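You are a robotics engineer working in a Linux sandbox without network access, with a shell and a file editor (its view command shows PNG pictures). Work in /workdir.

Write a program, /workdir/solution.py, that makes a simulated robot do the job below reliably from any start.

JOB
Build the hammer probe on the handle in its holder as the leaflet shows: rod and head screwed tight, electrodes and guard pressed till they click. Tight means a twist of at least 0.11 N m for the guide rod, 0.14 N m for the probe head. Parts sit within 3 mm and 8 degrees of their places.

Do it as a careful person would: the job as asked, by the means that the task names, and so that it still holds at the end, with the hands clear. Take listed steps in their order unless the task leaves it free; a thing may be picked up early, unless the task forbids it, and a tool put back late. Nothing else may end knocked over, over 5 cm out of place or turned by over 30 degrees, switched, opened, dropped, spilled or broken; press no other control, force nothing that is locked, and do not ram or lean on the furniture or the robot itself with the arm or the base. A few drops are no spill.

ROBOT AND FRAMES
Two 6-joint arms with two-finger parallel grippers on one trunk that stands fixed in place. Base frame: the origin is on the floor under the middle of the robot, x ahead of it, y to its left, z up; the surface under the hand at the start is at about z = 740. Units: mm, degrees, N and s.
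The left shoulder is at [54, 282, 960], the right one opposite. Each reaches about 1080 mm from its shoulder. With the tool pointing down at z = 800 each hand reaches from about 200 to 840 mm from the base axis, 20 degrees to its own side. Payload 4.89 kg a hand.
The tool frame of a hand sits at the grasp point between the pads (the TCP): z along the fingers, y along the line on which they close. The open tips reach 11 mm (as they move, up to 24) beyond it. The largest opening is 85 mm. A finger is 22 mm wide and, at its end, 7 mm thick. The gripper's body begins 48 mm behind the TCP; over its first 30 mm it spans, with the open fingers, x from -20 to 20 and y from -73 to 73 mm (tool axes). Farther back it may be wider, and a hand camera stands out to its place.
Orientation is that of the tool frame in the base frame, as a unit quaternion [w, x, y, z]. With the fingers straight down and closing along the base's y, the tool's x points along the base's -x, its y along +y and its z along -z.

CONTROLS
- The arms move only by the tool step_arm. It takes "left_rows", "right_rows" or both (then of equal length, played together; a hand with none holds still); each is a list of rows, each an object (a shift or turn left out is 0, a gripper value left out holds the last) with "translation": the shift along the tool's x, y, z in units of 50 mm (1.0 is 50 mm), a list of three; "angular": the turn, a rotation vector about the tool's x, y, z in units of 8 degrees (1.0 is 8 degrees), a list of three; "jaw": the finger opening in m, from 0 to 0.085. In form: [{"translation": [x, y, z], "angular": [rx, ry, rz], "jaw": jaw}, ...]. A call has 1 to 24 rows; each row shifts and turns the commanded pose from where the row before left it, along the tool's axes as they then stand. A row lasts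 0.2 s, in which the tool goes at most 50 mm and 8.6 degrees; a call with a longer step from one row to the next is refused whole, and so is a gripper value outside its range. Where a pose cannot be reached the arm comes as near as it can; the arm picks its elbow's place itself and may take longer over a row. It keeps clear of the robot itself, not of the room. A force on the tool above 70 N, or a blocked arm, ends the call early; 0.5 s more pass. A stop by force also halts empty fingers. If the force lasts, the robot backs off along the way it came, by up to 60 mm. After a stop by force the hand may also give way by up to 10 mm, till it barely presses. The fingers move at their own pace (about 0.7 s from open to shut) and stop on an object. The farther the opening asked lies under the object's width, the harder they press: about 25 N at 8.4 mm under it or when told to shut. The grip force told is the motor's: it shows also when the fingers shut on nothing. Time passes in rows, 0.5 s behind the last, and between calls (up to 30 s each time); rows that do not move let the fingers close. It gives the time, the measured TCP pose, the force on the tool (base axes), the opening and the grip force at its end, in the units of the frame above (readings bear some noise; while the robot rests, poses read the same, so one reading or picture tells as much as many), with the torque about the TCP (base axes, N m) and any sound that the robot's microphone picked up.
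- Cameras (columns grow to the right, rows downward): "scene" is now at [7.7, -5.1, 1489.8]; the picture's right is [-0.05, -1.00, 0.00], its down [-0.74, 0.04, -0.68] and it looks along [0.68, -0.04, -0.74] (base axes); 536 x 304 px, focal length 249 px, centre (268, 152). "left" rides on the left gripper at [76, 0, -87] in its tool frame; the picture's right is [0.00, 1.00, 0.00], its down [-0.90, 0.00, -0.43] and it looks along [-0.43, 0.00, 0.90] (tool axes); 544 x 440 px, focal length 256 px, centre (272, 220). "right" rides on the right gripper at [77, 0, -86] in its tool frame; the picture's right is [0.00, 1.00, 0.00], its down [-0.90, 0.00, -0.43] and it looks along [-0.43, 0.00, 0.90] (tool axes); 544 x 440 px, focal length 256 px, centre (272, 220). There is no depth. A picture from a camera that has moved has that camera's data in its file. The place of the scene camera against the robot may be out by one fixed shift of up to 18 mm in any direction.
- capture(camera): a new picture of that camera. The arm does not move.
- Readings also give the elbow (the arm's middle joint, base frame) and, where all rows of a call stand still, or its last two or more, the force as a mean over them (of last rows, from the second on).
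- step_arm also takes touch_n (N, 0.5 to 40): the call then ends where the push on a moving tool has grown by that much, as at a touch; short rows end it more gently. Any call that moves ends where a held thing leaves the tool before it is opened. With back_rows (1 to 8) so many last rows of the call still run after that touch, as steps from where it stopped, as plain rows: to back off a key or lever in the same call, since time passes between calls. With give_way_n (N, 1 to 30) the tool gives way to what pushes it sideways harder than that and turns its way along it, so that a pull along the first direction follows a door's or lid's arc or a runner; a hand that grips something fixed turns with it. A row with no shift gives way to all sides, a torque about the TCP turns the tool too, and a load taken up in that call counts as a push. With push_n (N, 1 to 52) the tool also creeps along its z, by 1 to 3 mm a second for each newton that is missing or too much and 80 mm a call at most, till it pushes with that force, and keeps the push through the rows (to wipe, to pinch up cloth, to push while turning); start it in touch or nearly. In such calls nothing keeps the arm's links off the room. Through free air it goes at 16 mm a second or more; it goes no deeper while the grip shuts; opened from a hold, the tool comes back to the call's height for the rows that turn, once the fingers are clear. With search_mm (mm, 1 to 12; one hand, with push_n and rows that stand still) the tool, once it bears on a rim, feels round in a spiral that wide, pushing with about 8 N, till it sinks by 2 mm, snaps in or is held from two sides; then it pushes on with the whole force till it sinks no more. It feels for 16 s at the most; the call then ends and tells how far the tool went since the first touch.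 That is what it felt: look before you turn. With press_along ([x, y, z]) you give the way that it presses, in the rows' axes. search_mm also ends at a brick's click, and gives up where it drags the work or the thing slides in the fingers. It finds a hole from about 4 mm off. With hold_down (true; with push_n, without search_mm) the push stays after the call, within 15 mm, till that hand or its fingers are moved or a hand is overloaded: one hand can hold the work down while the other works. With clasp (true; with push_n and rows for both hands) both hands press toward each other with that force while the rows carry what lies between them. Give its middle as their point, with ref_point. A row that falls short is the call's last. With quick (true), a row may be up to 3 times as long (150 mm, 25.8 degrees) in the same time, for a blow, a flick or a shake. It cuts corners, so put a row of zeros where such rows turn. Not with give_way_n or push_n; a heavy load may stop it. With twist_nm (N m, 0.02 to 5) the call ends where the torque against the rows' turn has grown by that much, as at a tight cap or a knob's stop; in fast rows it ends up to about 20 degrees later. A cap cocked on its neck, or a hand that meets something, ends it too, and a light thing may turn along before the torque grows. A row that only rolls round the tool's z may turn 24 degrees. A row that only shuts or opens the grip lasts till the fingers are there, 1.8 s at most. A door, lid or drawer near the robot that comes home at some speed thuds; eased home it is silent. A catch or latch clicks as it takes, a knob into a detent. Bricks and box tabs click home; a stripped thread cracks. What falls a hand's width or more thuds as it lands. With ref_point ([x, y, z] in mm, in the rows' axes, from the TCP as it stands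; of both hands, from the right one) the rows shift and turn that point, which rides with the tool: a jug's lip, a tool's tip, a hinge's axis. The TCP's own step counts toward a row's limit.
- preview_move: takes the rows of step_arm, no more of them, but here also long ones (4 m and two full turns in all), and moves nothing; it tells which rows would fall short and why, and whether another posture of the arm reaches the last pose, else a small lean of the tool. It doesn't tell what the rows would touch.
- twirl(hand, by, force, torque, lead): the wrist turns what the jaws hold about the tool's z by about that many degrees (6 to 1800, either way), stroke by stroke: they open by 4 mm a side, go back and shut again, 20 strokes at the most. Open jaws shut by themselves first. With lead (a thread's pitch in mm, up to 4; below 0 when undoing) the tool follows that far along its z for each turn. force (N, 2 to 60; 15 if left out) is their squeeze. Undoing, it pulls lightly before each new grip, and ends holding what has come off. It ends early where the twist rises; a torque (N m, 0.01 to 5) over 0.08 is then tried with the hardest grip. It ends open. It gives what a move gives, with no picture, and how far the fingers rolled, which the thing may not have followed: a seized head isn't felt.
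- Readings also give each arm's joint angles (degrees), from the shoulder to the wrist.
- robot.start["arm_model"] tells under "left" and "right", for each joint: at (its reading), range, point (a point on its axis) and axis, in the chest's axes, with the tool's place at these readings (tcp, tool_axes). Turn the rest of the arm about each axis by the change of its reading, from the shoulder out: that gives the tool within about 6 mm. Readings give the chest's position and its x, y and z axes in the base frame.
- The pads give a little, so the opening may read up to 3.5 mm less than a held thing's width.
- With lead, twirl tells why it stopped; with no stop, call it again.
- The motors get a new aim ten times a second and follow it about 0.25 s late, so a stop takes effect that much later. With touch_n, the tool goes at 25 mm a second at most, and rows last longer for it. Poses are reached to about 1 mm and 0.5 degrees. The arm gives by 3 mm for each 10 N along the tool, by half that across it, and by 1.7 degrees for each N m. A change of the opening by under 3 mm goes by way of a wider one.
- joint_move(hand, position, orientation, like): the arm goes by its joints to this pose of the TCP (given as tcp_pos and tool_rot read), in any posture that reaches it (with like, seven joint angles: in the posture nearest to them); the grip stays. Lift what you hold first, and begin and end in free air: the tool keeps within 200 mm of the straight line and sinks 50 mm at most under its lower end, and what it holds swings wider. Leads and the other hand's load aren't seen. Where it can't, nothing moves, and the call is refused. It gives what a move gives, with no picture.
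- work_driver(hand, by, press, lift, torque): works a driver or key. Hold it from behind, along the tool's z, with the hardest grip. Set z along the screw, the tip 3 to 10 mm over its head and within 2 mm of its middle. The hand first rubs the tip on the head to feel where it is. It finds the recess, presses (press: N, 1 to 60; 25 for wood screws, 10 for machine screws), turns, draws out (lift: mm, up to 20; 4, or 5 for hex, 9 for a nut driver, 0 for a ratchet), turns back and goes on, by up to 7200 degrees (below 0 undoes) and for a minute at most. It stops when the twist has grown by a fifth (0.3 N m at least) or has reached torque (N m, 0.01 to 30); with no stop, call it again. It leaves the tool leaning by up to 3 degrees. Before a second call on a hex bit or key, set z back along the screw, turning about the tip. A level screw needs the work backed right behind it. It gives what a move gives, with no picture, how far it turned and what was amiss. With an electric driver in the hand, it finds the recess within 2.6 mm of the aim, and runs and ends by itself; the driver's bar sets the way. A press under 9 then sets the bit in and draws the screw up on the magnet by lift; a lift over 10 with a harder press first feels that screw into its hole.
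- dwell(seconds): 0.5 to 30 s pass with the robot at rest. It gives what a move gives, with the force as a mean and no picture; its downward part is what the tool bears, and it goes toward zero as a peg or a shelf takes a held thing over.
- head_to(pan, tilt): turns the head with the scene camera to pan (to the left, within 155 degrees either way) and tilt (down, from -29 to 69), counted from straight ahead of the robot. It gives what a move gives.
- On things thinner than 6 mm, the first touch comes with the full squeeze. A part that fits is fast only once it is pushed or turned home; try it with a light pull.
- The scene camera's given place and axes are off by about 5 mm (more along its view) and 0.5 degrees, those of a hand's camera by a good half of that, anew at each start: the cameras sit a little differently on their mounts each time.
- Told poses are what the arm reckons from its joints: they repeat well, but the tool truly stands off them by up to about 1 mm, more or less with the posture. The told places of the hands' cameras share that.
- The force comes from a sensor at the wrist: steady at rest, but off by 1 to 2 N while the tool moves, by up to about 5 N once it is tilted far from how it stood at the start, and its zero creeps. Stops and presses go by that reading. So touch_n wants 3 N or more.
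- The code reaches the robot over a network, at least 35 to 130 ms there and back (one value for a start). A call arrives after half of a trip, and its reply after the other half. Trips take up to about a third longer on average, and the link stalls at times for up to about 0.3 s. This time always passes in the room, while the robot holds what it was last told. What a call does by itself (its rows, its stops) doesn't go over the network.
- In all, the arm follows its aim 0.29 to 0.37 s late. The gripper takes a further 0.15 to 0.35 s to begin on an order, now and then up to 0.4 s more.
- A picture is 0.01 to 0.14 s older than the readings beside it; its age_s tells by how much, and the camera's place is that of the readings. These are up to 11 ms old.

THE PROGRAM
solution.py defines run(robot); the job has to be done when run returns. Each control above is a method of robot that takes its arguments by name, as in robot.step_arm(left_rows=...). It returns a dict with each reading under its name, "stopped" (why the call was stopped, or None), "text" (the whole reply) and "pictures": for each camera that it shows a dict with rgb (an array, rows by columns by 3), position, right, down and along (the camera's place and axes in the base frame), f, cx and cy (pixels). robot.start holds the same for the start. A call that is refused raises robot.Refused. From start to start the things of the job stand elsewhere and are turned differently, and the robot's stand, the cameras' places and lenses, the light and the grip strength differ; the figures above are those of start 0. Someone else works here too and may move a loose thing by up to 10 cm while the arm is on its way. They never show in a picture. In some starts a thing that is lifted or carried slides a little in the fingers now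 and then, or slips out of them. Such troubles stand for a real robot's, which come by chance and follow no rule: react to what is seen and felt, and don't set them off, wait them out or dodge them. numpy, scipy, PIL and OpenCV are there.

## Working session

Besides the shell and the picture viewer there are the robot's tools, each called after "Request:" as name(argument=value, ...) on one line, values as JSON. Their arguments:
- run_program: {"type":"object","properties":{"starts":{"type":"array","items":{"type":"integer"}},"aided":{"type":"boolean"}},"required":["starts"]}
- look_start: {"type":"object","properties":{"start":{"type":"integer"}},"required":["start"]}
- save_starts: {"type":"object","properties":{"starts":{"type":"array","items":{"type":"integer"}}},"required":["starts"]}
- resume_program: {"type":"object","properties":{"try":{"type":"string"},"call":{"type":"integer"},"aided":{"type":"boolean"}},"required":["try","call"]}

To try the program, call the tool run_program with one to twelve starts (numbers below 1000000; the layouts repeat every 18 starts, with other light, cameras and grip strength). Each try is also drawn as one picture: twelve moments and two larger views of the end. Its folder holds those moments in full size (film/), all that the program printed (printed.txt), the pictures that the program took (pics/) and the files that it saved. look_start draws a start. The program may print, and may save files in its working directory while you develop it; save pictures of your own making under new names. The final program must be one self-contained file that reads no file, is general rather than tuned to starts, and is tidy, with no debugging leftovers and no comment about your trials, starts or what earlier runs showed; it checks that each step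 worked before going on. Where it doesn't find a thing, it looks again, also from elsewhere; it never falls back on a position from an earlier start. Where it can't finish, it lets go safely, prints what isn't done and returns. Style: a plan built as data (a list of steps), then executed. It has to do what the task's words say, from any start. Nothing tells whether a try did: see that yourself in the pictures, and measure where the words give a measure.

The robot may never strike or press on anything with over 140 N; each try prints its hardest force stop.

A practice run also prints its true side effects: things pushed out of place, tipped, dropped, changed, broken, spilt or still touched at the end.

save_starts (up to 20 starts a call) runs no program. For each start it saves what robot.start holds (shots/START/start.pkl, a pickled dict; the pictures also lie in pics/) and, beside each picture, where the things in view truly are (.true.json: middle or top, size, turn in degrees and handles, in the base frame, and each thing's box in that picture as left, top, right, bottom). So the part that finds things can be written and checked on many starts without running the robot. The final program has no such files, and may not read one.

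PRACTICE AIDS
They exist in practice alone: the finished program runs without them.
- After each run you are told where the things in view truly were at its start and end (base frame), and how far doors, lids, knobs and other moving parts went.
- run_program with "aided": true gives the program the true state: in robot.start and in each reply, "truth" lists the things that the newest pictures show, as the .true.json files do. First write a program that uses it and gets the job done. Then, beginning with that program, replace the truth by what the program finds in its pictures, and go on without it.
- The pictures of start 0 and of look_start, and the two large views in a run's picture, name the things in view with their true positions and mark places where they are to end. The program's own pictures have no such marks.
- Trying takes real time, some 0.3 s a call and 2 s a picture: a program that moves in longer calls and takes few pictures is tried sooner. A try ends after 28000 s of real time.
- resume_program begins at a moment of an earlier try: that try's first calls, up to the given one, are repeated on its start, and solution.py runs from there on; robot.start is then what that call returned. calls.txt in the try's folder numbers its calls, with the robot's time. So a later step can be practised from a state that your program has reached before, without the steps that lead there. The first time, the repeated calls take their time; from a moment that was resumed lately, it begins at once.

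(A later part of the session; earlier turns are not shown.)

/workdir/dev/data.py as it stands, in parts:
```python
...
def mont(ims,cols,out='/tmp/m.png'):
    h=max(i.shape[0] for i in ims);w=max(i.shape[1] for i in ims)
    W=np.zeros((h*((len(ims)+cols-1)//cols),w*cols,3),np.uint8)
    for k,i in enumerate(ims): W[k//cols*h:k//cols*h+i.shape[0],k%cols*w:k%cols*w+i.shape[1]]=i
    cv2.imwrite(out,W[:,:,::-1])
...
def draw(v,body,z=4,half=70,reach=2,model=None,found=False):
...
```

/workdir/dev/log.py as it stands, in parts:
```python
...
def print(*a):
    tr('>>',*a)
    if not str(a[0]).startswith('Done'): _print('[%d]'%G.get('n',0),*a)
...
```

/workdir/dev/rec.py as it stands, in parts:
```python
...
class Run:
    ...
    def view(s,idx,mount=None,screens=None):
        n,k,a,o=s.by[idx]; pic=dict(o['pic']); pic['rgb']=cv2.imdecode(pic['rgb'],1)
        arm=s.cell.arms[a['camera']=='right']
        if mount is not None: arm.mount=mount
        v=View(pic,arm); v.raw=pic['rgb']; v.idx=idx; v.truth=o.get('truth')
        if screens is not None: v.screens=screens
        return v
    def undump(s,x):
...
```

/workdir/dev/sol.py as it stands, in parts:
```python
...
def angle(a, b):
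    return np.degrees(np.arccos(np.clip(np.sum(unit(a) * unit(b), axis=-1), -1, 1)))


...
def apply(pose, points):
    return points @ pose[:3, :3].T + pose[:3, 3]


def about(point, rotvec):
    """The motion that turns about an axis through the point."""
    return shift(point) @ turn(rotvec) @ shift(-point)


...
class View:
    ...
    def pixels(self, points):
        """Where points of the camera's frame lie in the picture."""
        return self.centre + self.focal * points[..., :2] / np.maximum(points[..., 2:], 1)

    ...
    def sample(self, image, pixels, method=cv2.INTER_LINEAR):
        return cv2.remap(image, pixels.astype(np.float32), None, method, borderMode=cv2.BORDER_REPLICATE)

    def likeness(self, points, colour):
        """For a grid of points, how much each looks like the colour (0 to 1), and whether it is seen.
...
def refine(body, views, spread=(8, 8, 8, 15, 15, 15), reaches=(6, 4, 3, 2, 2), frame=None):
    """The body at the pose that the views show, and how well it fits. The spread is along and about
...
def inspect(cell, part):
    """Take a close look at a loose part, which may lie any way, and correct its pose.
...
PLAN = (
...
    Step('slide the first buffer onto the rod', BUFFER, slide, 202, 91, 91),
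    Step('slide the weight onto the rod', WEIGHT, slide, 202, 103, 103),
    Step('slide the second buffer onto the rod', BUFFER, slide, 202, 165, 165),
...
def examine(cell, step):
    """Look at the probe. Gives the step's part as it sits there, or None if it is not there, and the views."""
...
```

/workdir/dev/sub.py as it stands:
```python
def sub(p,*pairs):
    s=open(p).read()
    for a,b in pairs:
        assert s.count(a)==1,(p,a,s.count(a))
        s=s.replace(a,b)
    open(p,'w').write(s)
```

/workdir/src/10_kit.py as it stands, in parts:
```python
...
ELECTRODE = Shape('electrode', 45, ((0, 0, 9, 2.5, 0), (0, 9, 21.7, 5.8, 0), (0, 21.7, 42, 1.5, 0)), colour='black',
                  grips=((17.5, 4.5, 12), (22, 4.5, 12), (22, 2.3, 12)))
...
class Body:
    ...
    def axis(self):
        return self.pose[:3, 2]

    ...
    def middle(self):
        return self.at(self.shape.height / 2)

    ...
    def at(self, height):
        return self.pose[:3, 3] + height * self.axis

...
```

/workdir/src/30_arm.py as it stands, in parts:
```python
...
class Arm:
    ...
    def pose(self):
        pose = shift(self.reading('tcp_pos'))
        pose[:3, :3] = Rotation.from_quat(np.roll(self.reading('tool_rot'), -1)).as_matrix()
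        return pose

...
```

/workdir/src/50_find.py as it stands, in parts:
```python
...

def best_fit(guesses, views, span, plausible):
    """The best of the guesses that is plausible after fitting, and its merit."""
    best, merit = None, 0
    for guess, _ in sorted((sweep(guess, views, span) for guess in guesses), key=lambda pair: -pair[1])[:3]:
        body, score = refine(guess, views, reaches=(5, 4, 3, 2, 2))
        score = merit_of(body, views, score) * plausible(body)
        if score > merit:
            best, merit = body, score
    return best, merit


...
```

```bash
cd /workdir && cat src/70_mount.py src/80_plan.py
```

```text
# ------------------------------------------------------------------------------ mounting the parts

HOVER = 30       # how far over the probe's top a part is brought
PITCH = 1.5      # of both threads
ROLL_END = 160   # how far the wrist rolls either way
TIGHT, TIGHT_ENOUGH = 0.15, 0.09  # the torque over the least one that is aimed at, and that will do if the pads slip
RETRIES = ((0, 0), (0, 0), (1.5, 0), (-1.5, 0), (0, 1.5), (0, -1.5))  # where a part is tried, off its aim


@dataclass(frozen=True)
class Step:
    """One step of the leaflet. Heights are those of the part's foot over the handle's foot."""
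    text: str
    shape: Shape
    fasten: Callable
    entry: float        # where it would meet a rim, if it were off its place
    start: float        # where it comes to rest before it is fastened
    seat: float         # where it ends
    side: float = 0     # how far it sits beside the probe's axis
    twist: float = 0    # the least torque to screw it to
    collar: tuple = ()  # a thicker grip for that torque

    def place(self, cell, height=None):
        return cell.probe.pose @ shift((self.side, 0, self.seat if height is None else height))

    def height_of(self, cell, body):
        return apply(inv(cell.probe.pose), body.at(0))[2]

    def room(self, cell):
        """The room that the part may take up on the probe, before it is in its place."""
        top = self.entry + self.shape.height
        return Body(Shape('room', top, ((self.side, self.seat, top, self.shape.radius, 0),)), cell.probe.pose)


def descent(cell, step, load, spin, low):
    """Tool poses along the way on which the load is lowered onto the probe, down to that height."""
    heights = np.linspace(low, cell.probe.shape.height + HOVER, 5)
    return np.array([step.place(cell, height) @ spin @ inv(load.pose) for height in heights])


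def mounting(cell, step, grasp, load, spins=SPINS, margin=SNUG):
    """The spin about its axis at which the load can be brought onto the probe, and the height at which
    the hand has to let go of it. None, if it cannot be mounted as it is held."""
    arm, solids, others = grasp.arm, cell.solids([cell.pending], grow=0), cell.other(grasp.arm).parked_balls()
    if angle(load.axis, -Z) > (9 if step.twist else 115):
        return None
    postures, reached = arm.solve(step.place(cell) @ spins @ inv(load.pose))
    costs = np.abs(postures[:, 5] - ROLL_END) if step.twist else arm.effort(postures)
    lows = np.arange(step.seat, step.entry - 15, 6) if step.fasten is slide else [step.seat]
    for low, spin in itertools.product(lows, spins[reached][np.argsort(costs[reached])]):
        tools = descent(cell, step, load, spin, low - 2 * (step.fasten is slide))
        if all(arm.fits(tools, gap, solids, margin, others) for gap in (grasp.width, grasp.opening)):
            return spin, low
    return None


def mounts(cell, step, grasp):
    return mounting(cell, step, grasp, grasp.load) is not None


def fetch(cell, step):
    """Get the part into a hand that can mount it. If it cannot be picked up that way, it is set down
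    upright in between, passed from hand to hand, or else laid where it can be got at better."""
    direct = partial(mounts, cell, step)

    def passes(grasp):
        return abs(grasp.lean) >= 90 and meeting(cell, grasp, grasp.load, direct) is not None

    for _ in range(4):
        arm = cell.carrier()
        if arm is None:
            parts = sorted((part for part in cell.loose if part.shape is step.shape),
                           key=lambda part: norm(part.middle - cell.probe.at(0)))
            if not parts:
                raise Failed(f'the {step.shape.name} is nowhere to be seen')
            part = parts[cell.setbacks // 2 % len(parts)]
            arm = pick(cell, part, (direct, partial(stands, cell), passes))
            if arm is None:
                make_room(cell, part)
                raise Failed(f'there was no room to get at the {step.shape.name}')
        if mounting(cell, step, arm.grasp, arm.load):
            return arm
        if not stands(cell, arm.grasp) and (plan := meeting(cell, arm.grasp, arm.load, direct)):
            hand_over(cell, arm, *plan)
        else:
            set_down(cell, arm)
    raise Failed(f'the {step.shape.name} cannot be held the right way')


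def sight_probe(cell, views):
    """Correct the pose of the probe, which can rock and turn in its holder."""
    views = [view.behind(cell.holder.balls()) for view in views]
    probe, score = refine(cell.probe, views, (2, 2, 0.7, 1, 1, 3), (7, 5, 3, 2, 2), frame=cell.probe.pose)
    if score < 0.15:
        raise Failed('the probe is not to be seen in its holder')
    cell.probe = probe


def watch(cell, arm, target, way):
    """Bring the other hand's camera to look at the target from the side that the arm's own camera judges
    least well, clear of the arm on its way."""
    other, own = cell.other(arm), (apply(arm.pose, CAMERA) - target) * (X + Y)
    unlike = [target + sign * unit(own) + 0.4 * Z for sign in (1, -1)]
    swept = arm.balls(arm.solve(way)[0], arm.gap).reshape(-1, 4)
    for distance, apart in ((190, 60), (230, 60), (200, 35), (270, 20), (330, 20)):
        pose = cell.viewpoint(other, target, distance, (55, 85), unlike, apart, [cell.probe], swept)
        if pose is not None:
            return other.travel(pose)


def hold_handle(cell, arm, step):
    """Let the other hand hold the handle, out of the way of the arm as it turns the part."""
    holder, solids, without = cell.other(arm), cell.solids(), cell.solids([cell.probe])
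    postures = arm.solve(step.place(cell) @ SPINS[::2] @ inv(arm.load.pose))[0]
    others = arm.balls(postures, arm.grasp.opening).reshape(-1, 4)
    choices = []
    for lean, play in itertools.product((50, 42, 58, 35, -50), (11, 5)):
        grasp = Grasp(holder, HANDLE, *HANDLE.grips[0], lean, play=play)
        tools = cell.probe.pose @ SPINS @ grasp.hold
        costs = angle(tools[:, :3, 2] * (X + Y), (0.15, -holder.side, 0)) + abs(lean - 50) + 4 * (11 - play)
        choices += [(cost + cell.random.uniform(0, 10 * cell.setbacks), grasp, tool) for cost, tool in zip(costs, tools)]
    for _, grasp, tool in sorted(choices, key=lambda choice: choice[0]):
        if grasp.fits(tool, solids, without, others):
            grasp.approach(tool)
            grasp.advance(tool)
            return grasp.shut()
    raise Failed('there is no room to hold the handle')


def bring_on(cell, arm, step):
    """Put the held part onto the probe, aiming by both hands' cameras, and fasten it."""
    spin, low = mounting(cell, step, arm.grasp, arm.load)
    other, hover = cell.other(arm), cell.probe.shape.height + HOVER

    def tool(height, miss=(0, 0)):
        return step.place(cell, height) @ shift((*miss, 0)) @ spin @ inv(arm.load.pose)

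    other.park()
    arm.travel(tool(hover))
    if step.twist:
        hold_handle(cell, arm, step)
    for miss in RETRIES:
        if not step.twist:
            watch(cell, arm, step.place(cell, step.entry)[:3, 3], descent(cell, step, arm.load, spin, step.entry + 6))
        for height in (hover, step.entry + 14):
            arm.line(tool(height), 8, rest=1)
            views = [cell.look(each) for each in cell.arms]
            arm.sight_load([view.behind(cell.probe.balls()) for view in views])
            sight_probe(cell, [view.behind(arm.held.balls()) for view in views])
            _, low = mounting(cell, step, arm.grasp, arm.load, spin[None], -0.5) or (None, None)
            if low is None:
                raise Failed(f'the {step.shape.name} has shifted in the hand')
        if not step.twist:
            other.park()
        arm.line(tool(step.entry + 6, miss), 3, rest=2)
        arm.tare()
        goal = max(low, step.start) - 1.5
        if not arm.line(tool(max(goal, step.entry - 20), miss), 2, touch_n=4) and goal < step.entry - 20:
            arm.line(tool(goal, miss), 4, touch_n=5)
        if step.height_of(cell, arm.held) < min(step.entry - 3.5, goal + 12) or step.entry - step.start < 3:
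            if step.fasten(cell, arm, step):
                return
        arm.line(shift((hover - step.height_of(cell, arm.held)) * cell.probe.axis) @ arm.pose, 6)
    raise Failed(f'the {step.shape.name} does not go on')


def take_up(cell, step, part, views):
    """Take hold of a part that was left on the probe unfinished, and fasten it."""
    grasp, tool = choose_pick(cell, part, [partial(mounts, cell, step)])
    if grasp is None:
        raise Failed(f'neither hand can get at the {step.shape.name}')
    arm = grasp.arm
    cell.other(arm).park()
    take(cell, grasp, tool, part, views)
    cell.pending = None
    if step.twist:
        hold_handle(cell, arm, step)
    if step.fasten is slide or step.height_of(cell, part) > step.start + 4 or not step.fasten(cell, arm, step):
        raise Failed(f'the {step.shape.name} has to be put on anew')


def holds(cell, arm):
    """Pull lightly at the part, and tell whether it is fast."""
    for _ in range(5):
        arm.line(shift(1.5 * cell.probe.axis) @ arm.pose, 1, rest=4)
        if (arm.idle - arm.reading('ft_force')) @ cell.probe.axis > 3.3:
            return True
    return False


def slide(cell, arm, step):
    """Let a part that is threaded on the rod slide home."""
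    let_go(arm, (cell.probe.shape.height + HOVER - step.height_of(cell, arm.held)) * cell.probe.axis)
    return True


def press(cell, arm, step):
    """Press a part home till it clicks. Tells whether it is fast."""
    for push in (4, 7, 11):
        if not cell.fast:
            arm.line(shift(-(2 + 0.6 * push) * cell.probe.axis) @ arm.pose, 1, touch_n=push)
    if not cell.fast and not holds(cell, arm):
        return False
    cell.fast = True
    let_go(arm, (step.shape.height + 10) * cell.probe.axis)
    return True


def swing(cell, arm, body, degrees, **options):
    """Turn the hand about the axis of the body between its pads, the way that tightens."""
    middle = apply(arm.pose, body.at(arm.grasp.height))
    turns = np.linspace(0, -degrees, 2 + int(abs(degrees) / 8))
    return arm.follow(np.array([about(middle, each * cell.probe.axis) @ arm.pose for each in turns]), **options)


def roll(arm, end, step=24, lead=0, **options):
    """Roll the wrist to that angle by so many degrees a row, following a thread of that lead."""
    degrees = arm.posture[5] - end
    count = int(abs(degrees) / step) + 1
    row = {'angular': [0, 0, degrees / count / 8], 'translation': [0, 0, lead * degrees / count / 360 / 50]}
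    return arm.play([row] * count, **options)


def screw(cell, arm, step):
    """Start the thread and run the part down it, then tighten it. Tells whether the thread took."""
    if step.collar or step.height_of(cell, arm.held) > step.seat + 2:
        stroke = arm.posture[5] + ROLL_END
        swing(cell, arm, arm.load, stroke, push_n=4, twist_nm=0.12)
        part = arm.held
        if not holds(cell, arm):
            swing(cell, arm, arm.load, arm.posture[5] + ROLL_END - stroke)
            return False
        arm.load = None
        run_down(cell, arm, step, part)
    arm.load = None
    tighten(cell, arm, step)
    cell.fast = True
    let_go(cell.other(arm), -BACK * cell.other(arm).pose[:3, 2])
    return True


def run_down(cell, arm, step, part):
    """Centre the hand on the part, and turn it stroke by stroke until it meets its seat."""
    grasp = arm.grasp
    arm.set_gap(grasp.opening)
    upright = turn(np.degrees(np.cross(cell.probe.axis, arm.pose[:3, 2]))) @ arm.pose
    arm.line(shift(part.at(grasp.height) - apply(upright, grasp.load.at(grasp.height))) @ upright, 3)
    turns = (step.height_of(cell, part) - step.seat) / PITCH + 2.5
    for _ in range(int(turns * 180 / ROLL_END)):
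        arm.set_gap(grasp.opening)
        roll(arm, ROLL_END)
        grasp.shut()
        if roll(arm, -ROLL_END, 13.5, PITCH, twist_nm=0.1):
            return


def twist(cell, arm, step):
    """The torque in the thread that the arm turns. A sensor's zero drifts as a leaning hand swings,
    so the torque on a collar is read at the hand that holds the handle."""
    gauge, sign = (cell.other(arm), -1) if step.collar else (arm, 1)
    arm.play([{}] * 3)
    lever = gauge.pose[:3, 3] - apply(gauge.pose, gauge.grasp.load.at(gauge.grasp.height))
    return sign * (gauge.reading('ft_torque') + np.cross(lever / 1000, gauge.reading('ft_force'))) @ cell.probe.axis


def tighten(cell, arm, step):
    """Turn the part in small steps, by its collar if it has one, until the torque is well over the step's least."""
    grasp, span = arm.grasp, 100
    if step.collar:
        let_go(arm, (step.shape.height - grasp.height + 40) * cell.probe.axis)
        cell.pending = Body(step.shape, step.place(cell))
        grasp, tool, span = choose_tightening(cell, arm, step)
        grasp.approach(tool)
        grasp.advance(tool)
    turned, torques = 0, [0, 0, 0]
    for stroke in range(6):
        arm.set_gap(grasp.opening)
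        if step.collar:
            swing(cell, arm, grasp.load, -turned)
        else:
            roll(arm, max(arm.posture[5], span - ROLL_END))
        zero, turned, tight = np.mean([twist(cell, arm, step) for _ in range(4)]), 0, False
        grasp.shut()
        while turned < span and not tight:
            more = 2 if max(torques[-3:]) > 0.12 or not turned else 4 if max(torques[-3:]) > 0.06 else 8
            swing(cell, arm, grasp.load, more)
            turned += more
            torques.append(twist(cell, arm, step) - zero)
            tight = max(np.mean(torques[-3:]), torques[-1] - 0.12) > step.twist + TIGHT
        if tight or stroke and np.sort(torques)[-3:].mean() > step.twist + TIGHT_ENOUGH:
            return let_go(arm, -BACK * arm.pose[:3, 2])
    raise Failed(f'the {step.shape.name} does not get tight')


def choose_tightening(cell, arm, step):
    """A grasp on the collar from the side, with the tool's pose and how far it can swing from there."""
    solids, without, others = cell.solids(grow=0), cell.solids([cell.pending], grow=0), cell.other(arm).present_balls()
    best = 0, None, None
    for lean in (50, 42, 58, 35):
        grasp = Grasp(arm, step.shape, *step.collar, lean)
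        tools = cell.pending.pose @ SPINS @ grasp.hold
        free = [grasp.fits(tool, solids, without, others) for tool in tools]
        for k, tool in enumerate(tools):
            span = 15 * (len(list(itertools.takewhile(bool, (free[k - n] for n in range(7))))) - 1)
            if span > best[0]:
                best = span, grasp, tool
        if best[0] >= 60:
            break
    if best[0] < 15:
        raise Failed(f'there is no room to tighten the {step.shape.name}')
    return best[1], best[2], best[0] - 6


# ---------------------------------------------------------------------------------------- the plan

ATTEMPTS = 10  # at each step
COCKED = (15, 33)  # tilts at which a part may hang on the probe
PLAN = (
    Step('screw the guide rod into the handle', ROD, screw, 78, 77, 68, twist=0.11, collar=(25, 7.4, 22)),
    Step('slide the first buffer onto the rod', BUFFER, slide, 202, 91, 91),
    Step('slide the weight onto the rod', WEIGHT, slide, 202, 103, 103),
    Step('slide the second buffer onto the rod', BUFFER, slide, 202, 165, 165),
    Step('screw the probe head onto the rod', HEAD, screw, 202, 196, 190, twist=0.14),
    Step('press the first electrode into the head', ELECTRODE, press, 219, 210, 210, side=12.5),
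    Step('press the second electrode into the head', ELECTRODE, press, 219, 210, 210, side=-12.5),
    Step('press the guard onto the head', GUARD, press, 255, 206, 206),
)


def examine(cell, step):
    """Look at the probe. Gives the step's part as it sits there, or None if it is not there, and the views."""
    cell.pending = step.room(cell)
    target = step.place(cell, step.seat + step.shape.height / 2)[:3, 3]
    views = cell.observe(cell.nearest(target), target, ((200, (35, 60)), (200, (45, 75))), without=[cell.probe, cell.pending])
    sight_probe(cell, [view.behind(Body(step.shape, step.place(cell)).balls()) for view in views])
    poses = [step.place(cell, height) for height in np.arange(step.seat, step.entry + 1, 4)]
    poses += [step.place(cell, step.entry - 2) @ spin @ turn(tilt * X) for spin in SPINS[::3] for tilt in COCKED]
    part, merit = best_fit([Body(step.shape, pose @ spin) for pose in poses for spin in step.shape.spins], views, 2,
                           lambda body: step.height_of(cell, body) > step.seat - 4
                           and norm(apply(inv(step.place(cell)), body.at(0))[:2]) < 7 + step.shape.radius / 3)
    cell.pending = part if merit > SEEN else None
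    return cell.pending, views


def is_done(cell, step, part):
    return (part is not None and (cell.fast or step.fasten is slide)
            and norm(part.at(0) - step.place(cell)[:3, 3]) < 2.7 and angle(part.axis, cell.probe.axis) < 6)


def carry_out(cell, step, shapes):
    """Do one step, or what a setback has left of it, and see that it is done."""
    part, views = examine(cell, step) if cell.pending else (None, [])
    if not is_done(cell, step, part):
        cell.fast = False
        if not cell.carrier() and all(body.shape is not step.shape for body in cell.loose or ()):
            survey(cell, shapes[bool(part):])
        if part:
            take_up(cell, step, part, views)
        else:
            bring_on(cell, fetch(cell, step), step)
        part, _ = examine(cell, step)
        if not is_done(cell, step, part):
            raise Failed(f'the {step.shape.name} is not fast in its place')
    pose = cell.probe.pose
    if step.shape is HEAD:  # the probe's x is to point at the far socket, which is filled first
        pose = pose @ turn(rotvec_of(inv(pose) @ part.pose) * Z)
        pose = pose @ turn(180 * Z * (pose[0, 0] < 0))
    cell.probe = Body(joined((cell.probe.shape, 0, 0), (step.shape, step.side, step.seat)), pose)
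    cell.pending, cell.fast = None, False


def stand_back(cell):
    """Free the hands from whatever they are at, and take them out of the way. The handle is let go last."""
    for arm in sorted(cell.arms, key=lambda each: (bool(each.grasp) and each.grasp.shape is HANDLE, bool(each.load))):
        if arm.load and not arm.line(shift(8 * Z) @ arm.pose, 2, touch_n=12):
            near = norm((arm.held.middle - cell.probe.at(0))[:2]) < 40
            clear = cell.probe.at(cell.probe.shape.height + HOVER if near else LIFT)[2]
            arm.line(shift(max(clear - arm.held.lowest, 0) * Z) @ arm.pose, 8)
            continue
        if arm.grasp:
            let_go(arm, -BACK * arm.pose[:3, 2])
        arm.park()


def clear_hands(cell, keep=None):
    """Stand back, and put down what is still held unless it has the shape to keep."""
    stand_back(cell)
    arm = cell.carrier()
    if arm and arm.load.shape is not keep:
        set_down(cell, arm)
        arm.park()


def recover(cell, step):
    """After a setback a part that is not in a hand may be anywhere, on the probe too.
    After every other setback a held part is put down, to be taken anew."""
    clear_hands(cell, keep=step.shape if cell.setbacks % 2 else None)
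    if not cell.carrier():
        cell.loose, cell.pending = None, step.room(cell) if cell.calibrated else None


def run(robot):
    cell = Cell(robot)
    steps = list(PLAN)
    while steps and cell.setbacks < ATTEMPTS:
        try:
            if cell.setbacks:
                recover(cell, steps[0])
            carry_out(cell, steps[0], [step.shape for step in steps])
            print('Done:', steps.pop(0).text)
            cell.setbacks = 0
        except (Failed, robot.Refused) as trouble:
            print(f'Setback ({steps[0].text}): {trouble}')
            cell.setbacks += 1
    for _ in range(3):
        try:
            clear_hands(cell)
            break
        except (Failed, robot.Refused) as trouble:
            print(f'Setback (clear the hands): {trouble}')
    for step in steps:
        print('Not done:', step.text)
```

```bash
cd /workdir && cat dev/t_re.py dev/rec.py dev/log.py dev/fault.py dev/build.py dev/py
```

```text
# replays all recorded inspects and examines with the present code
import glob,re,sys
from rec import *
from multiprocessing import Pool
NAMES={'guide rod':'guide rod','buffer':'rubber buffer','slide weight':'slide weight','probe head':'probe head','electrode':'electrode','guard':'electrode guard'}
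def one(d):
    run,st=re.findall(r'(\d+)_start(\d+)',d)[0]; R=Run(run,st); out=[]; n=0
    for e in R.vis:
        if e[0]!='best_fit' or e[1]!=sys.argv[1]: continue
        cell,part,views=R.undump(e[3]); cell.observe=lambda *a,**k:views; n+=1
        T=[t for w in views for t in (w.truth or []) if t['name']==NAMES[part.shape.name]]
        old=R.undump(e[6]); err=lambda b:min([norm(b.middle-t['centre']) for t in T] or [-1]) if b else -1
        if e[1]=='inspect':
            try: inspect(cell,part); new=part
            except Failed as x: new=None
            if new is None or err(new)>3 or err(old)>3: out.append('%s/%s:%d %s old %.1f(%.2f) new %.1f'%(run,st,e[2],part.shape.name,err(old),e[7],err(new)))
        else:
            k=max(k for k in R.states if k<=e[2]); step=PLAN[R.states[k]['step']]
            sol.sight_probe=lambda *a:None
            new,_=examine(cell,step); was=old if e[7]>SEEN else None
            there=any(norm(np.subtract(t['centre'],step.place(cell)[:3,3])[:2])<14 and t['centre'][2]>step.place(cell)[2,3] for t in T)
            if (new is None)!=(was is None) or (new is not None)!=there or new and (err(new)>2.5 or norm(new.middle-was.middle)>1): out.append('%s/%s:%d %s there %d old %.1f(%.2f) new %.1f tilt %d'%(run,st,e[2],part.shape.name,there,err(old),e[7],err(new),angle(new.axis,Z) if new else -1))
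    return out,n
with Pool(2) as p:
    N=0
    for o,n in p.imap(one,sorted(sum((glob.glob('/workdir/runs/%s_start*'%r) for r in sys.argv[2:]),[]))):
        N+=n
        for l in o: print(l,flush=True)
print(N)
import pickle,types,cv2,numpy as np
import sol
from sol import *
from data import mont,draw,cell_of
KNOWN={s.name:s for s in(HANDLE,ROD,BUFFER,WEIGHT,HEAD,ELECTRODE,GUARD)}
class Run:
    def __init__(s,run,start):
        d=pickle.load(open(f'/workdir/runs/{run}_start{start}/rec.pkl','rb')); s.__dict__.update(d); s.by={r[0]:r for r in s.rec}
        s.cell=Cell(types.SimpleNamespace(start=s.start))
    def readings(s,n):
        r=dict(s.start)
        for k,c,a,o in s.rec:
            if k>n: break
            if c!='capture': r.update(o)
        return r
    def view(s,idx,mount=None,screens=None):
        n,k,a,o=s.by[idx]; pic=dict(o['pic']); pic['rgb']=cv2.imdecode(pic['rgb'],1)
        arm=s.cell.arms[a['camera']=='right']
        if mount is not None: arm.mount=mount
        v=View(pic,arm); v.raw=pic['rgb']; v.idx=idx; v.truth=o.get('truth')
        if screens is not None: v.screens=screens
        return v
    def undump(s,x):
        if isinstance(x,tuple):
            if x[0]=='view': return s.view(x[1],x[3],x[4])
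            if x[0]=='body': return Body(KNOWN.get(x[1][0]) or Shape(*x[1]),x[2])
            if x[0]=='shape': return KNOWN[x[1]]
            if x[0]=='cell':
                c=s.cell; c.settle(x[1]); c.probe=s.undump(x[2]); c.loose=s.undump(x[3]); return c
        if isinstance(x,list): return [s.undump(y) for y in x]
        return x
    def show(s,n,who=None,z=3,half=60):
        ims=[]
        for e in s.vis:
            if e[2]==n and e[0]!='find_parts' and (who is None or e[1]==who):
                views=s.undump(e[3])[-1]; b=s.undump(e[6])
                if b: ims+=[draw(v,b,z,half) for v in views[-2:]]
        return ims
if __name__=='__main__':
    import sys
    ims=[]
    for a in sys.argv[1:]:
        run,st,n,*w=a.replace('/',':').split(':'); ims+=Run(run,st).show(int(n),w[0] if w else None,*map(int,w[1:]))
    mont(ims,4)
# ---- dev logging trailer
import pickle,time,sys,traceback,builtins,os
TR=[]; REC=[]; VIS=[]; G={}
def tr(*a):
    TR.append('%d %.0f '%(G.get('n',0),G.get('t',0))+' '.join(str(x) for x in a))
def r1(x): return np.round(np.asarray(x,float),1).tolist()
_print=builtins.print
def print(*a):
    tr('>>',*a)
    if not str(a[0]).startswith('Done'): _print('[%d]'%G.get('n',0),*a)
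NAMES={'guide rod':'guide rod','buffer':'rubber buffer','slide weight':'slide weight','probe head':'probe head','electrode':'electrode','guard':'electrode guard','handle':'probe handle'}
def truth_err(body):
    T=[t for t in G.get('truth',{}).values() if t['name']==NAMES.get(body.shape.name,'probe handle')]
    if not T: return ''
    mid=body.at(39) if body.shape.name=='probe' else body.middle
    t=min(T,key=lambda t:norm(mid-t['centre']))
    return 'err%s tilt %.0f/%s yaw %.0f/%s'%(r1(mid-t['centre']),angle(body.axis,Z),t['tilt'],np.degrees(np.arctan2(body.pose[1,0],body.pose[0,0])),t['yaw'])
class Rec:
    def __init__(s,r): s.r=r; s.start=G.get('start',r.start); s.Refused=r.Refused
    def __getattr__(s,k):
        def f(**a):
            G['n']=G.get('n',0)+1
            try: o=getattr(s.r,k)(**a)
            except s.r.Refused as e: tr('REFUSED',k,e); raise
            G['t']=o.get('t',G.get('t',0))
            if o.get('truth'):
                names={t['name'] for t in o['truth']}
                old={kk:t for kk,t in G.get('truth',{}).items() if t['name'] not in names}
                G['truth']={**old,**{(t['name'],i):t for i,t in enumerate(o['truth'])}} if k=='capture' else G.get('truth',{})
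            oo={kk:v for kk,v in o.items() if kk!='pictures'}
            if k=='capture':
                pic=dict(o['pictures'][a['camera']]); pic['rgb']=cv2.imencode('.jpg',pic['rgb'],[cv2.IMWRITE_JPEG_QUALITY,98,cv2.IMWRITE_JPEG_SAMPLING_FACTOR,cv2.IMWRITE_JPEG_SAMPLING_FACTOR_444])[1]; oo['pic']=pic
                o['pictures'][a['camera']]['idx']=G['n']
            REC.append((G['n'],k,a,oo))
            if k=='step_arm':
                h='left' if 'left_rows' in a else 'right'; rows=a[h+'_rows']
                heard=[l for l in o['text'].splitlines() if l.startswith('heard')]
                oth='right' if h=='left' else 'left'
                tr('  ',h[0],len(rows),{kk:v for kk,v in a.items() if not kk.endswith('_rows')} or '',('jaw %.1f'%(rows[0]['jaw']*1000)) if 'jaw' in rows[0] else '',
                   'p',r1(o[h+'_tcp_pos']),'F',r1(o[h+'_ft_force']),'Tz',o[h+'_ft_torque'][2],'oF',r1(o[oth+'_ft_force']),o[oth+'_ft_torque'][2],'gap',o[h+'_finger_gap'],o[h+'_grip_force'],(o['stopped'] or '')[:60],*heard)
            return o
        return f
_vi=View.__init__
def _vinit(s,picture,arm): _vi(s,picture,arm); s.idx=picture.get('idx')
View.__init__=_vinit
def dump(x):
    if isinstance(x,View): return ('view',x.idx,x.arm.name,x.arm.mount.copy(),x.screens.astype(np.float32))
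    if isinstance(x,Body): return ('body',tuple(getattr(x.shape,f) for f in x.shape.__dataclass_fields__),x.pose.copy())
    if isinstance(x,(list,tuple)): return [dump(y) for y in x]
    if isinstance(x,Cell): return ('cell',x.board.copy(),dump(x.probe),dump(x.loose))
    if isinstance(x,Shape): return ('shape',x.name)
    if isinstance(x,(Arm,Grasp)) or callable(x): return None
    return x
_refine=refine
def refine(body,views,*a,**k):
    out,score=_refine(body,views,*a,**k); who=sys._getframe(1).f_code.co_name
    if who not in('best_fit',):
        VIS.append(('refine',who,G['n'],dump([body,views]),a,k,dump(out),score))
        tr('refine',who,body.shape.name,[v.idx for v in views],'score %.2f'%score,'moved',r1(out.middle-body.middle),'%.1f'%angle(out.axis,body.axis),truth_err(out))
    return out,score
_best=best_fit
def best_fit(guesses,views,span,ok):
    b,m=_best(guesses,views,span,ok); cell=views[0].arm.cell
    if sys._getframe(1).f_code.co_name!='find_parts':
        VIS.append(('best_fit',sys._getframe(1).f_code.co_name,G['n'],dump([cell,guesses[0],views]),span,{},dump(b),m))
        tr('best_fit' if sys._getframe(1).f_code.co_name=='inspect' else 'refine examine',guesses[0].shape.name,[v.idx for v in views],'merit %.2f'%m,b and truth_err(b))
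    return b,m
_fp=find_parts
def find_parts(cell,views,shapes):
    VIS.append(('find_parts','',G['n'],dump([cell,views,shapes])))
    o=_fp(cell,views,shapes)
    for b in cell.loose: tr('found',b.shape.name,r1(b.middle),truth_err(b))
    tr('missing',[s.name for s in o]); return o
def _wrap(name,show=lambda *a:''):
    f=globals()[name]
    def g(*a,**k):
        tr(name,show(*a)); o=f(*a,**k)
        if isinstance(o,(bool,float,np.floating)) or name=='twist': tr(name,'->',np.round(np.asarray(o,float),2))
        return o
    globals()[name]=g
for _n in('survey','find_station','inspect','set_down','hand_over','hold_handle','watch','tighten','examine','stand_back','twist','let_go','holds','take_up','press'):
    if _n in globals(): _wrap(_n)
_wrap('take',lambda c,g,*a:(g.arm.name,g.shape.name,g.height,g.lean,g.offset,g.play))
_co=carry_out
def carry_out(cell,step,*a):
    tr('=====',step.text)
    G.setdefault('states',{})[G.get('n',0)]=dict(step=[s.text for s in PLAN].index(step.text),cell=dump(cell),mounts=[x.mount.copy() for x in cell.arms])
    return _co(cell,step,*a)
def undump(x,views=None):
    if isinstance(x,tuple) and x[0]=='body':
        known={s.name:s for s in(HANDLE,ROD,BUFFER,WEIGHT,HEAD,ELECTRODE,GUARD)}
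        return Body(known.get(x[1][0]) or Shape(*x[1]),x[2])
    if isinstance(x,list): return [undump(y) for y in x]
    return x
_run=run
def run(robot):
    t0=time.time()
    try:
        if 'prepare' in globals(): prepare(Rec(robot))
        if not G.get('skip'): _run(Rec(robot))
    except Exception: _print(traceback.format_exc()[-900:]); tr(traceback.format_exc())
    finally:
        open('trace.txt','w').write('\n'.join(TR)+'\n')
        pickle.dump(dict(rec=REC,vis=VIS,states=G.get('states'),start={k:v for k,v in robot.start.items() if k!='pictures'}),open('rec.pkl','wb'))
        _print('sim %.0f real %.0f cpu %.0f calls %d'%(G.get('t',0),time.time()-t0,time.process_time(),G.get('n',0)))
# ---- dev fault injector: lets go of a carried part at a random moment
F=dict(rng=None,plan={},count=0)
_play=Arm.play
def _fplay(arm,rows,**o):
    if F['rng'] is None: F['rng']=np.random.default_rng(int(arm.cell.readings['pictures'].get('scene',next(iter(arm.cell.readings['pictures'].values())))['rgb'].sum())%100000)
    key=G.get('step')
    if arm.load and not o and 'jaw' not in rows[0] and not arm.cell.other(arm).grasp:
        if key not in F['plan']: F['plan'][key]=int(F['rng'].integers(0,7)) if F['rng'].random()<CHANCE.get(arm.load.shape.name,0.4) else -1
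        F['plan'][key]-=1
        if F['plan'][key]==-1:
            k=int(F['rng'].integers(1,len(rows)+1)); _play(arm,rows[:k]); w=arm.grasp.width
            _print('[%d] FAULT'%G['n'],arm.load.shape.name,np.round(apply(inv(arm.cell.board),arm.held.middle)))
            tr('FAULT',arm.load.shape.name)
            _play(arm,[{'jaw':(w+6)/1000}]); _play(arm,[{'jaw':(w-arm.grasp.shape.squeeze)/1000}])
            rows=rows[k:]
    return _play(arm,rows,**o)
Arm.play=_fplay
_co2=carry_out
def carry_out(cell,step,*a):
    G['step']=step.text
    return _co2(cell,step,*a)
CHANCE={'guide rod':0.7,'buffer':0.25,'electrode':0.6}
import glob,sys
src=''.join(open(f).read() for f in sorted(glob.glob('/workdir/src/*.py')))
open('/workdir/dev/sol.py','w').write(src.rstrip()+'\n')
for t in sys.argv[1:]: src+='\n\n'+open(t).read()
open('/workdir/solution.py','w').write(src.rstrip()+'\n')
#!/bin/bash
OMP_NUM_THREADS=1 OPENBLAS_NUM_THREADS=1 PYTHONPATH=/workdir/dev:$PYTHONPATH exec python "$@"
```

```bash
cd /workdir && cat dev/data.py | head -60 && time dev/py dev/t_re.py inspect 026 027 && dev/py dev/rec.py 027/72:488:inspect:6:35 026/67:642:inspect:6:35 027/70:527:inspect:6:35 027/77:850:inspect:6:35
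```

```text
import pickle,glob,cv2,numpy as np,sys
sys.path.insert(0,'/workdir/dev')
from sol import *
STARTS=[0,2,3,5,7,8,9,12,13,15,17,29]
class FR: pass
def load(s,run='017'):
    d=pickle.load(open(f'/workdir/runs/{run}_start{s}/shots.pkl','rb'))
    for x in d['shots']: x['pic']['rgb']=cv2.imdecode(x['pic']['rgb'],1)
    return d
def mont(ims,cols,out='/tmp/m.png'):
    h=max(i.shape[0] for i in ims);w=max(i.shape[1] for i in ims)
    W=np.zeros((h*((len(ims)+cols-1)//cols),w*cols,3),np.uint8)
    for k,i in enumerate(ims): W[k//cols*h:k//cols*h+i.shape[0],k%cols*w:k%cols*w+i.shape[1]]=i
    cv2.imwrite(out,W[:,:,::-1])
import types
def cell_of(s):
    st=pickle.load(open(f'/workdir/shots/{s%18}/start.pkl','rb'))
    return Cell(types.SimpleNamespace(start=st))
def view_of(c,x):
    c.readings.update(x['read']); arm=c.arms[x['arm']=='right']
    v=View(x['pic'],arm).behind(np.concatenate([a.present_balls() for a in c.arms])); v.shot=x; v.raw=x['pic']['rgb']; return v
def match(view,model,pose,reach):
    pts,nor=project(view,model,pose)
    return (pts,nor,*(view.edges(view.pixels(apply(pose,pts)),nor,reach) if len(pts) else np.zeros((2,0))))
def draw(v,body,z=4,half=70,reach=2,model=None,found=False):
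    P=inv(v.pose)@body.pose
    pts,nor,off,cl=match(v,model or partial(outline,body.shape),P,reach)
    c=v.pixels(apply(inv(v.pose),body.middle)).round().astype(int); o=c-half
    M=np.float32([[z,0,-o[0]*z+(z-1)/2],[0,z,-o[1]*z+(z-1)/2]])
    im=cv2.warpAffine(v.raw,M,(2*half*z,2*half*z),flags=cv2.INTER_CUBIC)
    for p,n,f,k in zip(v.pixels(apply(P,pts)),nor,off,cl):
        q=(M@[*p,1]).round().astype(int)
        cv2.circle(im,q,1,(0,255,0) if abs(f)<0.8 and k>0.3 else (255,0,255),-1)
    return im
def true_of(x,name):
    return [t for t in x['truth'] if t['name'].split()[-1]==name.split()[-1]]
026/62:332 buffer old 9.7(0.14) new 0.8
026/62:351 buffer old 10.9(0.20) new 1.2
026/62:373 buffer old 9.5(0.22) new 1.0
026/62:392 buffer old 8.2(0.20) new 1.1
026/67:107 guide rod old 251.4(0.02) new -1.0
026/67:147 guide rod old 4.8(0.25) new 4.7
026/67:472 probe head old -1.0(0.00) new -1.0
026/67:642 electrode old 1.1(0.40) new 13.7
026/67:676 electrode old 0.8(0.29) new 13.6
026/69:528 electrode old 17.4(0.06) new -1.0
027/70:527 electrode old 0.7(0.36) new 13.7
027/72:488 electrode old 13.9(0.37) new 13.9
027/72:515 electrode old 13.7(0.38) new 13.6
027/72:856 electrode old 13.2(0.34) new 1.5
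027/77:850 electrode old 2.2(0.47) new 12.0
224
real	0m43.350s
user	1m17.582s
sys	0m1.973s
```

View /tmp/m.png

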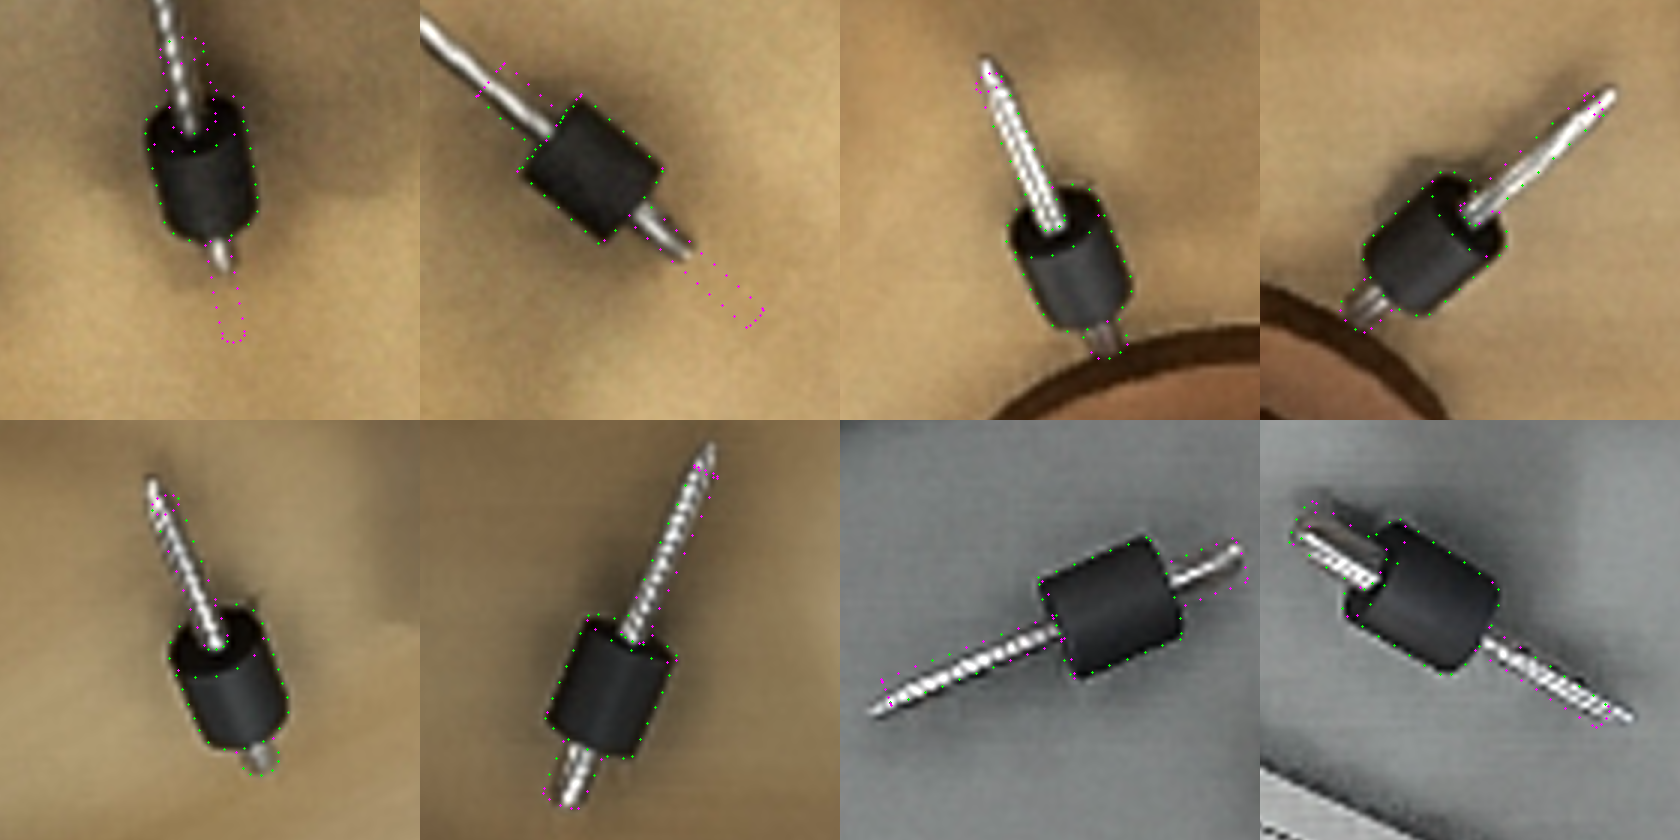

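```bash
cd /workdir && cat > dev/t_needle.py <<'E'
import glob,re,sys
from rec import *
from multiprocessing import Pool
def meas(b,views):
    pts=b.at(np.arange(33,43)[None,:,None]); out=[]
    sh=[v.likeness(pts,'steel') for v in views]
    out.append(sum(s[0].sum() for s in sh)/max(sum(s[1].sum() for s in sh),1))
    tot=0
    for v in views:
        g=v.image[...,0]; ridge=cv2.dilate(cv2.morphologyEx(g,cv2.MORPH_TOPHAT,np.ones((7,7))),np.ones((3,3)))
        tot+=v.sample(ridge,v.pixels(apply(inv(v.pose),pts))).mean()
    out.append(tot/len(views))
    return np.round(out,2)
def one(d):
    run,st=re.findall(r'(\d+)_start(\d+)',d)[0]; out=[]
    try: R=Run(run,st)
    except Exception: return []
    for e in R.vis:
        if e[0]!='best_fit' or e[1]!='inspect': continue
        try: cell,part,views=R.undump(e[3])
        except Exception: continue
        old=R.undump(e[6])
        if part.shape is not ELECTRODE or not old or angle(old.axis,Z)<45: continue
        T=[t for w in views for t in (w.truth or []) if t['name']=='electrode']
        if not T: continue
        err=lambda b:min(norm(b.middle-t['centre']) for t in T)
        fl=Body(ELECTRODE,old.pose@about(15.35*Z,180*X))
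        a,b=sorted((old,fl),key=err)
        out.append('%s/%s:%d err %.1f merit %.2f right %s wrong %s'%(run,st,e[2],err(a),e[7],meas(a,views),meas(b,views)))
    return out
with Pool(2) as p:
    for o in p.imap(one,sorted(glob.glob('/workdir/runs/02[3-7]_start*'))):
        for l in o: print(l)
E
dev/py dev/t_needle.py
```

```text
024/52:456 err 1.7 merit 0.24 right [ 0.53 20.78] wrong [0.05 0.56]
024/53:434 err 0.2 merit 0.39 right [ 0.56 56.46] wrong [0.06 2.87]
024/53:469 err 0.3 merit 0.24 right [ 0.83 90.19] wrong [0.27 8.14]
024/53:494 err 1.0 merit 0.26 right [ 0.62 56.7 ] wrong [0.13 2.65]
024/55:458 err 0.3 merit 0.12 right [ 0.66 44.66] wrong [0.09 0.73]
024/55:477 err 0.4 merit 0.13 right [ 0.63 36.22] wrong [0.09 0.92]
024/55:496 err 0.7 merit 0.23 right [ 0.83 83.91] wrong [0.11 3.99]
024/58:416 err 1.4 merit 0.47 right [ 0.73 69.92] wrong [0.18 2.18]
024/58:444 err 0.7 merit 0.53 right [ 0.81 62.22] wrong [0.09 1.46]
024/59:396 err 2.2 merit 0.63 right [ 0.53 27.88] wrong [0.09 0.7 ]
024/59:448 err 2.2 merit 0.63 right [ 0.56 43.13] wrong [0.07 0.74]
024/59:467 err 2.4 merit 0.56 right [ 0.53 56.37] wrong [0.04 1.3 ]
024/59:487 err 2.4 merit 0.54 right [ 0.56 52.32] wrong [0.05 1.59]
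024/59:507 err 2.5 merit 0.54 right [ 0.53 50.81] wrong [0.05 1.18]
024/59:527 err 2.7 merit 0.55 right [ 0.57 56.  ] wrong [0.05 1.47]
024/59:547 err 2.9 merit 0.57 right [ 0.56 53.44] wrong [0.05 1.24]
024/59:567 err 3.0 merit 0.54 right [ 0.5  56.51] wrong [0.05 1.26]
024/59:587 err 2.5 merit 0.58 right [ 0.59 54.17] wrong [0.04 1.35]
024/61:423 err 0.6 merit 0.42 right [ 0.52 50.38] wrong [0.1  2.67]
026/65:492 err 1.0 merit 0.28 right [ 0.9  90.75] wrong [0.13 4.19]
026/67:642 err 1.1 merit 0.40 right [ 0.88 83.03] wrong [ 0.69 10.29]
026/67:676 err 0.8 merit 0.29 right [ 0.76 72.44] wrong [0.15 5.34]
026/67:709 err 0.9 merit 0.57 right [ 0.74 79.64] wrong [0.09 1.74]
026/67:738 err 1.2 merit 0.61 right [  0.87 105.17] wrong [0.12 1.18]
026/67:758 err 1.0 merit 0.66 right [ 0.82 99.32] wrong [0.08 0.31]
026/67:778 err 0.6 merit 0.42 right [  0.81 131.02] wrong [0.09 0.63]
026/67:798 err 0.9 merit 0.54 right [ 0.73 66.38] wrong [0.08 0.36]
026/67:818 err 1.1 merit 0.55 right [ 0.73 79.69] wrong [0.1 0.7]
026/67:837 err 1.2 merit 0.54 right [ 0.72 97.42] wrong [0.08 0.77]
026/69:510 err 0.9 merit 0.38 right [ 0.9  92.94] wrong [0.14 1.52]
026/69:528 err 17.4 merit 0.06 right [0.48 1.45] wrong [0.11 2.21]
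026/69:548 err 1.0 merit 0.48 right [ 0.82 45.18] wrong [0.07 1.92]
026/69:577 err 0.7 merit 0.40 right [ 0.8  70.13] wrong [0.08 0.62]
027/70:527 err 0.7 merit 0.36 right [ 0.81 95.65] wrong [0.12 4.47]
027/72:457 err 0.7 merit 0.59 right [ 0.73 29.44] wrong [0.1  2.24]
027/72:488 err 0.7 merit 0.37 right [ 0.76 79.54] wrong [0.11 3.29]
027/72:515 err 1.1 merit 0.38 right [ 0.89 83.82] wrong [0.09 3.21]
027/72:856 err 1.4 merit 0.34 right [ 0.75 84.08] wrong [0.13 3.6 ]
027/75:467 err 2.0 merit 0.60 right [ 0.84 56.74] wrong [0.09 1.1 ]
027/77:705 err 2.1 merit 0.49 right [ 0.76 57.88] wrong [0.05 1.97]
027/77:753 err 2.3 merit 0.49 right [ 0.71 78.88] wrong [0.06 1.2 ]
027/77:772 err 2.0 merit 0.49 right [ 0.75 73.19] wrong [0.05 1.44]
027/77:812 err 2.1 merit 0.57 right [ 0.74 78.32] wrong [0.07 2.11]
027/77:831 err 2.3 merit 0.47 right [ 0.82 89.34] wrong [0.05 2.  ]
027/77:850 err 2.2 merit 0.47 right [ 0.72 82.11] wrong [0.05 1.57]
027/77:869 err 2.2 merit 0.51 right [ 0.67 55.41] wrong [0.07 2.03]
027/77:888 err 2.2 merit 0.55 right [ 0.76 77.77] wrong [0.08 2.06]
027/77:907 err 1.9 merit 0.54 right [ 0.74 54.35] wrong [0.05 1.99]
027/77:927 err 2.4 merit 0.43 right [ 0.83 84.24] wrong [0.06 1.81]
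027/80:463 err 1.9 merit 0.54 right [ 0.72 66.41] wrong [0.09 0.27]
```

```bash
cd /workdir && cat > /tmp/e.py <<'E'
from sub import sub
sub('/workdir/src/50_find.py',('''def best_fit(guesses, views, span, plausible):''','''def by_needle(body, views):
    """A lying electrode's sleeve looks alike from both ends: it lies the way on which the needle glints."""
    if body.shape is not ELECTRODE or abs(body.axis[2]) > 0.5:
        return body
    ways, needle = (body, Body(ELECTRODE, about(body.core, 180 * body.pose[:3, 0]) @ body.pose)), np.arange(33, 43)[None, :, None]
    return max(ways, key=lambda way: sum(view.likeness(way.at(needle), 'steel')[0].sum() for view in views))


def best_fit(guesses, views, span, plausible):'''),
('''        body, score = refine(guess, views, reaches=(5, 4, 3, 2, 2))
        score = merit''','''        body, score = refine(guess, views, reaches=(5, 4, 3, 2, 2))
        if (flipped := by_needle(body, views)) is not body:
            body, score = refine(flipped, views, reaches=(3, 2, 2))
        score = merit'''))
sub('/workdir/dev/t_re.py',("k=max(k for k in R.states if k<=e[2])","k=max(k for k in R.states if k<e[2])"))
E
dev/py /tmp/e.py && python dev/build.py && time dev/py dev/t_re.py inspect 024 026 027; time dev/py dev/t_re.py examine 026 027
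```

```text
024/55:39 guide rod old 3.1(0.28) new 0.9
024/59:40 guide rod old 16.4(0.25) new 0.7
024/59:567 electrode old 3.0(0.54) new 3.0
026/62:332 buffer old 9.7(0.14) new 0.8
026/62:351 buffer old 10.9(0.20) new 1.2
026/62:373 buffer old 9.5(0.22) new 1.0
026/62:392 buffer old 8.2(0.20) new 1.1
026/67:107 guide rod old 251.4(0.02) new -1.0
026/67:147 guide rod old 4.8(0.25) new 4.7
026/67:472 probe head old -1.0(0.00) new -1.0
026/69:528 electrode old 17.4(0.06) new -1.0
027/72:488 electrode old 13.9(0.37) new 6.2
027/72:515 electrode old 13.7(0.38) new 1.1
027/72:856 electrode old 13.2(0.34) new 1.5
337
026/67:743 electrode there 0 old 20.9(0.09) new 19.7 tilt 21
026/67:763 electrode there 0 old 22.1(0.17) new 12.5 tilt 30
026/67:823 electrode there 0 old 27.5(0.08) new 9.4 tilt 29
026/67:842 electrode there 0 old 29.0(0.23) new 19.3 tilt 13
027/77:777 electrode there 0 old 28.1(0.23) new 19.6 tilt 5
027/81:200 buffer there 1 old 4.5(0.09) new -1.0 tilt -1
238
real	1m5.180s
user	2m1.239s
sys	0m1.853s

real	0m40.670s
user	1m15.249s
sys	0m1.730s
```

```bash
cd /workdir && cat > dev/t_show.py <<'E'
import sys
from rec import *
ims=[]
for a in sys.argv[1:]:
    run,st,n,who=a.replace('/',':').split(':'); R=Run(run,st)
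    e=[e for e in R.vis if e[0]=='best_fit' and e[2]==int(n) and e[1]==who][0]
    cell,part,views=R.undump(e[3]); cell.observe=lambda *a,**k:views
    log=[]; _b=sol.best_fit
    def bf(*a):
        o=_b(*a); log.append(o); return o
    sol.best_fit=bf
    if who=='inspect':
        try: inspect(cell,part)
        except Failed as x: print(x)
    else:
        step=PLAN[R.states[max(k for k in R.states if k<e[2])]['step']]; sol.sight_probe=lambda *a:None
        examine(cell,step)
    sol.best_fit=_b
    print(a,[(round(m,2),b and (b.middle.round(1).tolist(),round(angle(b.axis,Z)))) for b,m in log],[(t['centre'],t['tilt']) for t in views[-1].truth or [] if part.shape.name.split()[-1] in t['name'].split()[-1]])
    b=log[-1][0] or part
    ims+=[draw(v,b,4,52) for v in views[-2:]]
mont(ims,4)
E
dev/py dev/t_show.py 027/72:488:inspect 027/81:200:examine 026/67:743:examine 026/67:763:examine 026/67:842:examine 027/77:777:examine
```

```text
027/72:488:inspect [(np.float64(0.26), ([585.5, 35.7, 762.8], 53)), (np.float64(0.26), ([585.3, 33.9, 760.8], 54))] [([721.0, 36.0, 982.0], 0), ([585.0, 36.0, 755.0], 90)]
027/81:200:examine [(np.float64(0.11), ([709.9, -73.6, 954.2], 14))] [([708.0, -72.0, 948.0], 39), ([525.0, -213.0, 755.0], 0)]
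026/67:743:examine [(np.float64(0.19), ([704.8, -21.1, 990.6], 21))] [([721.0, -14.0, 982.0], 0), ([584.0, -159.0, 755.0], 90)]
026/67:763:examine [(np.float64(0.22), ([710.0, -18.5, 985.9], 31))] [([721.0, -14.0, 982.0], 0), ([584.0, -159.0, 755.0], 90)]
026/67:842:examine [(np.float64(0.21), ([707.3, -25.7, 988.7], 14))] [([721.0, -14.0, 982.0], 0), ([584.0, -159.0, 755.0], 90)]
027/77:777:examine [(np.float64(0.3), ([755.1, -18.0, 987.8], 6))] [([982.0, -203.0, 746.0], 90), ([772.0, -26.0, 982.0], 0)]
```

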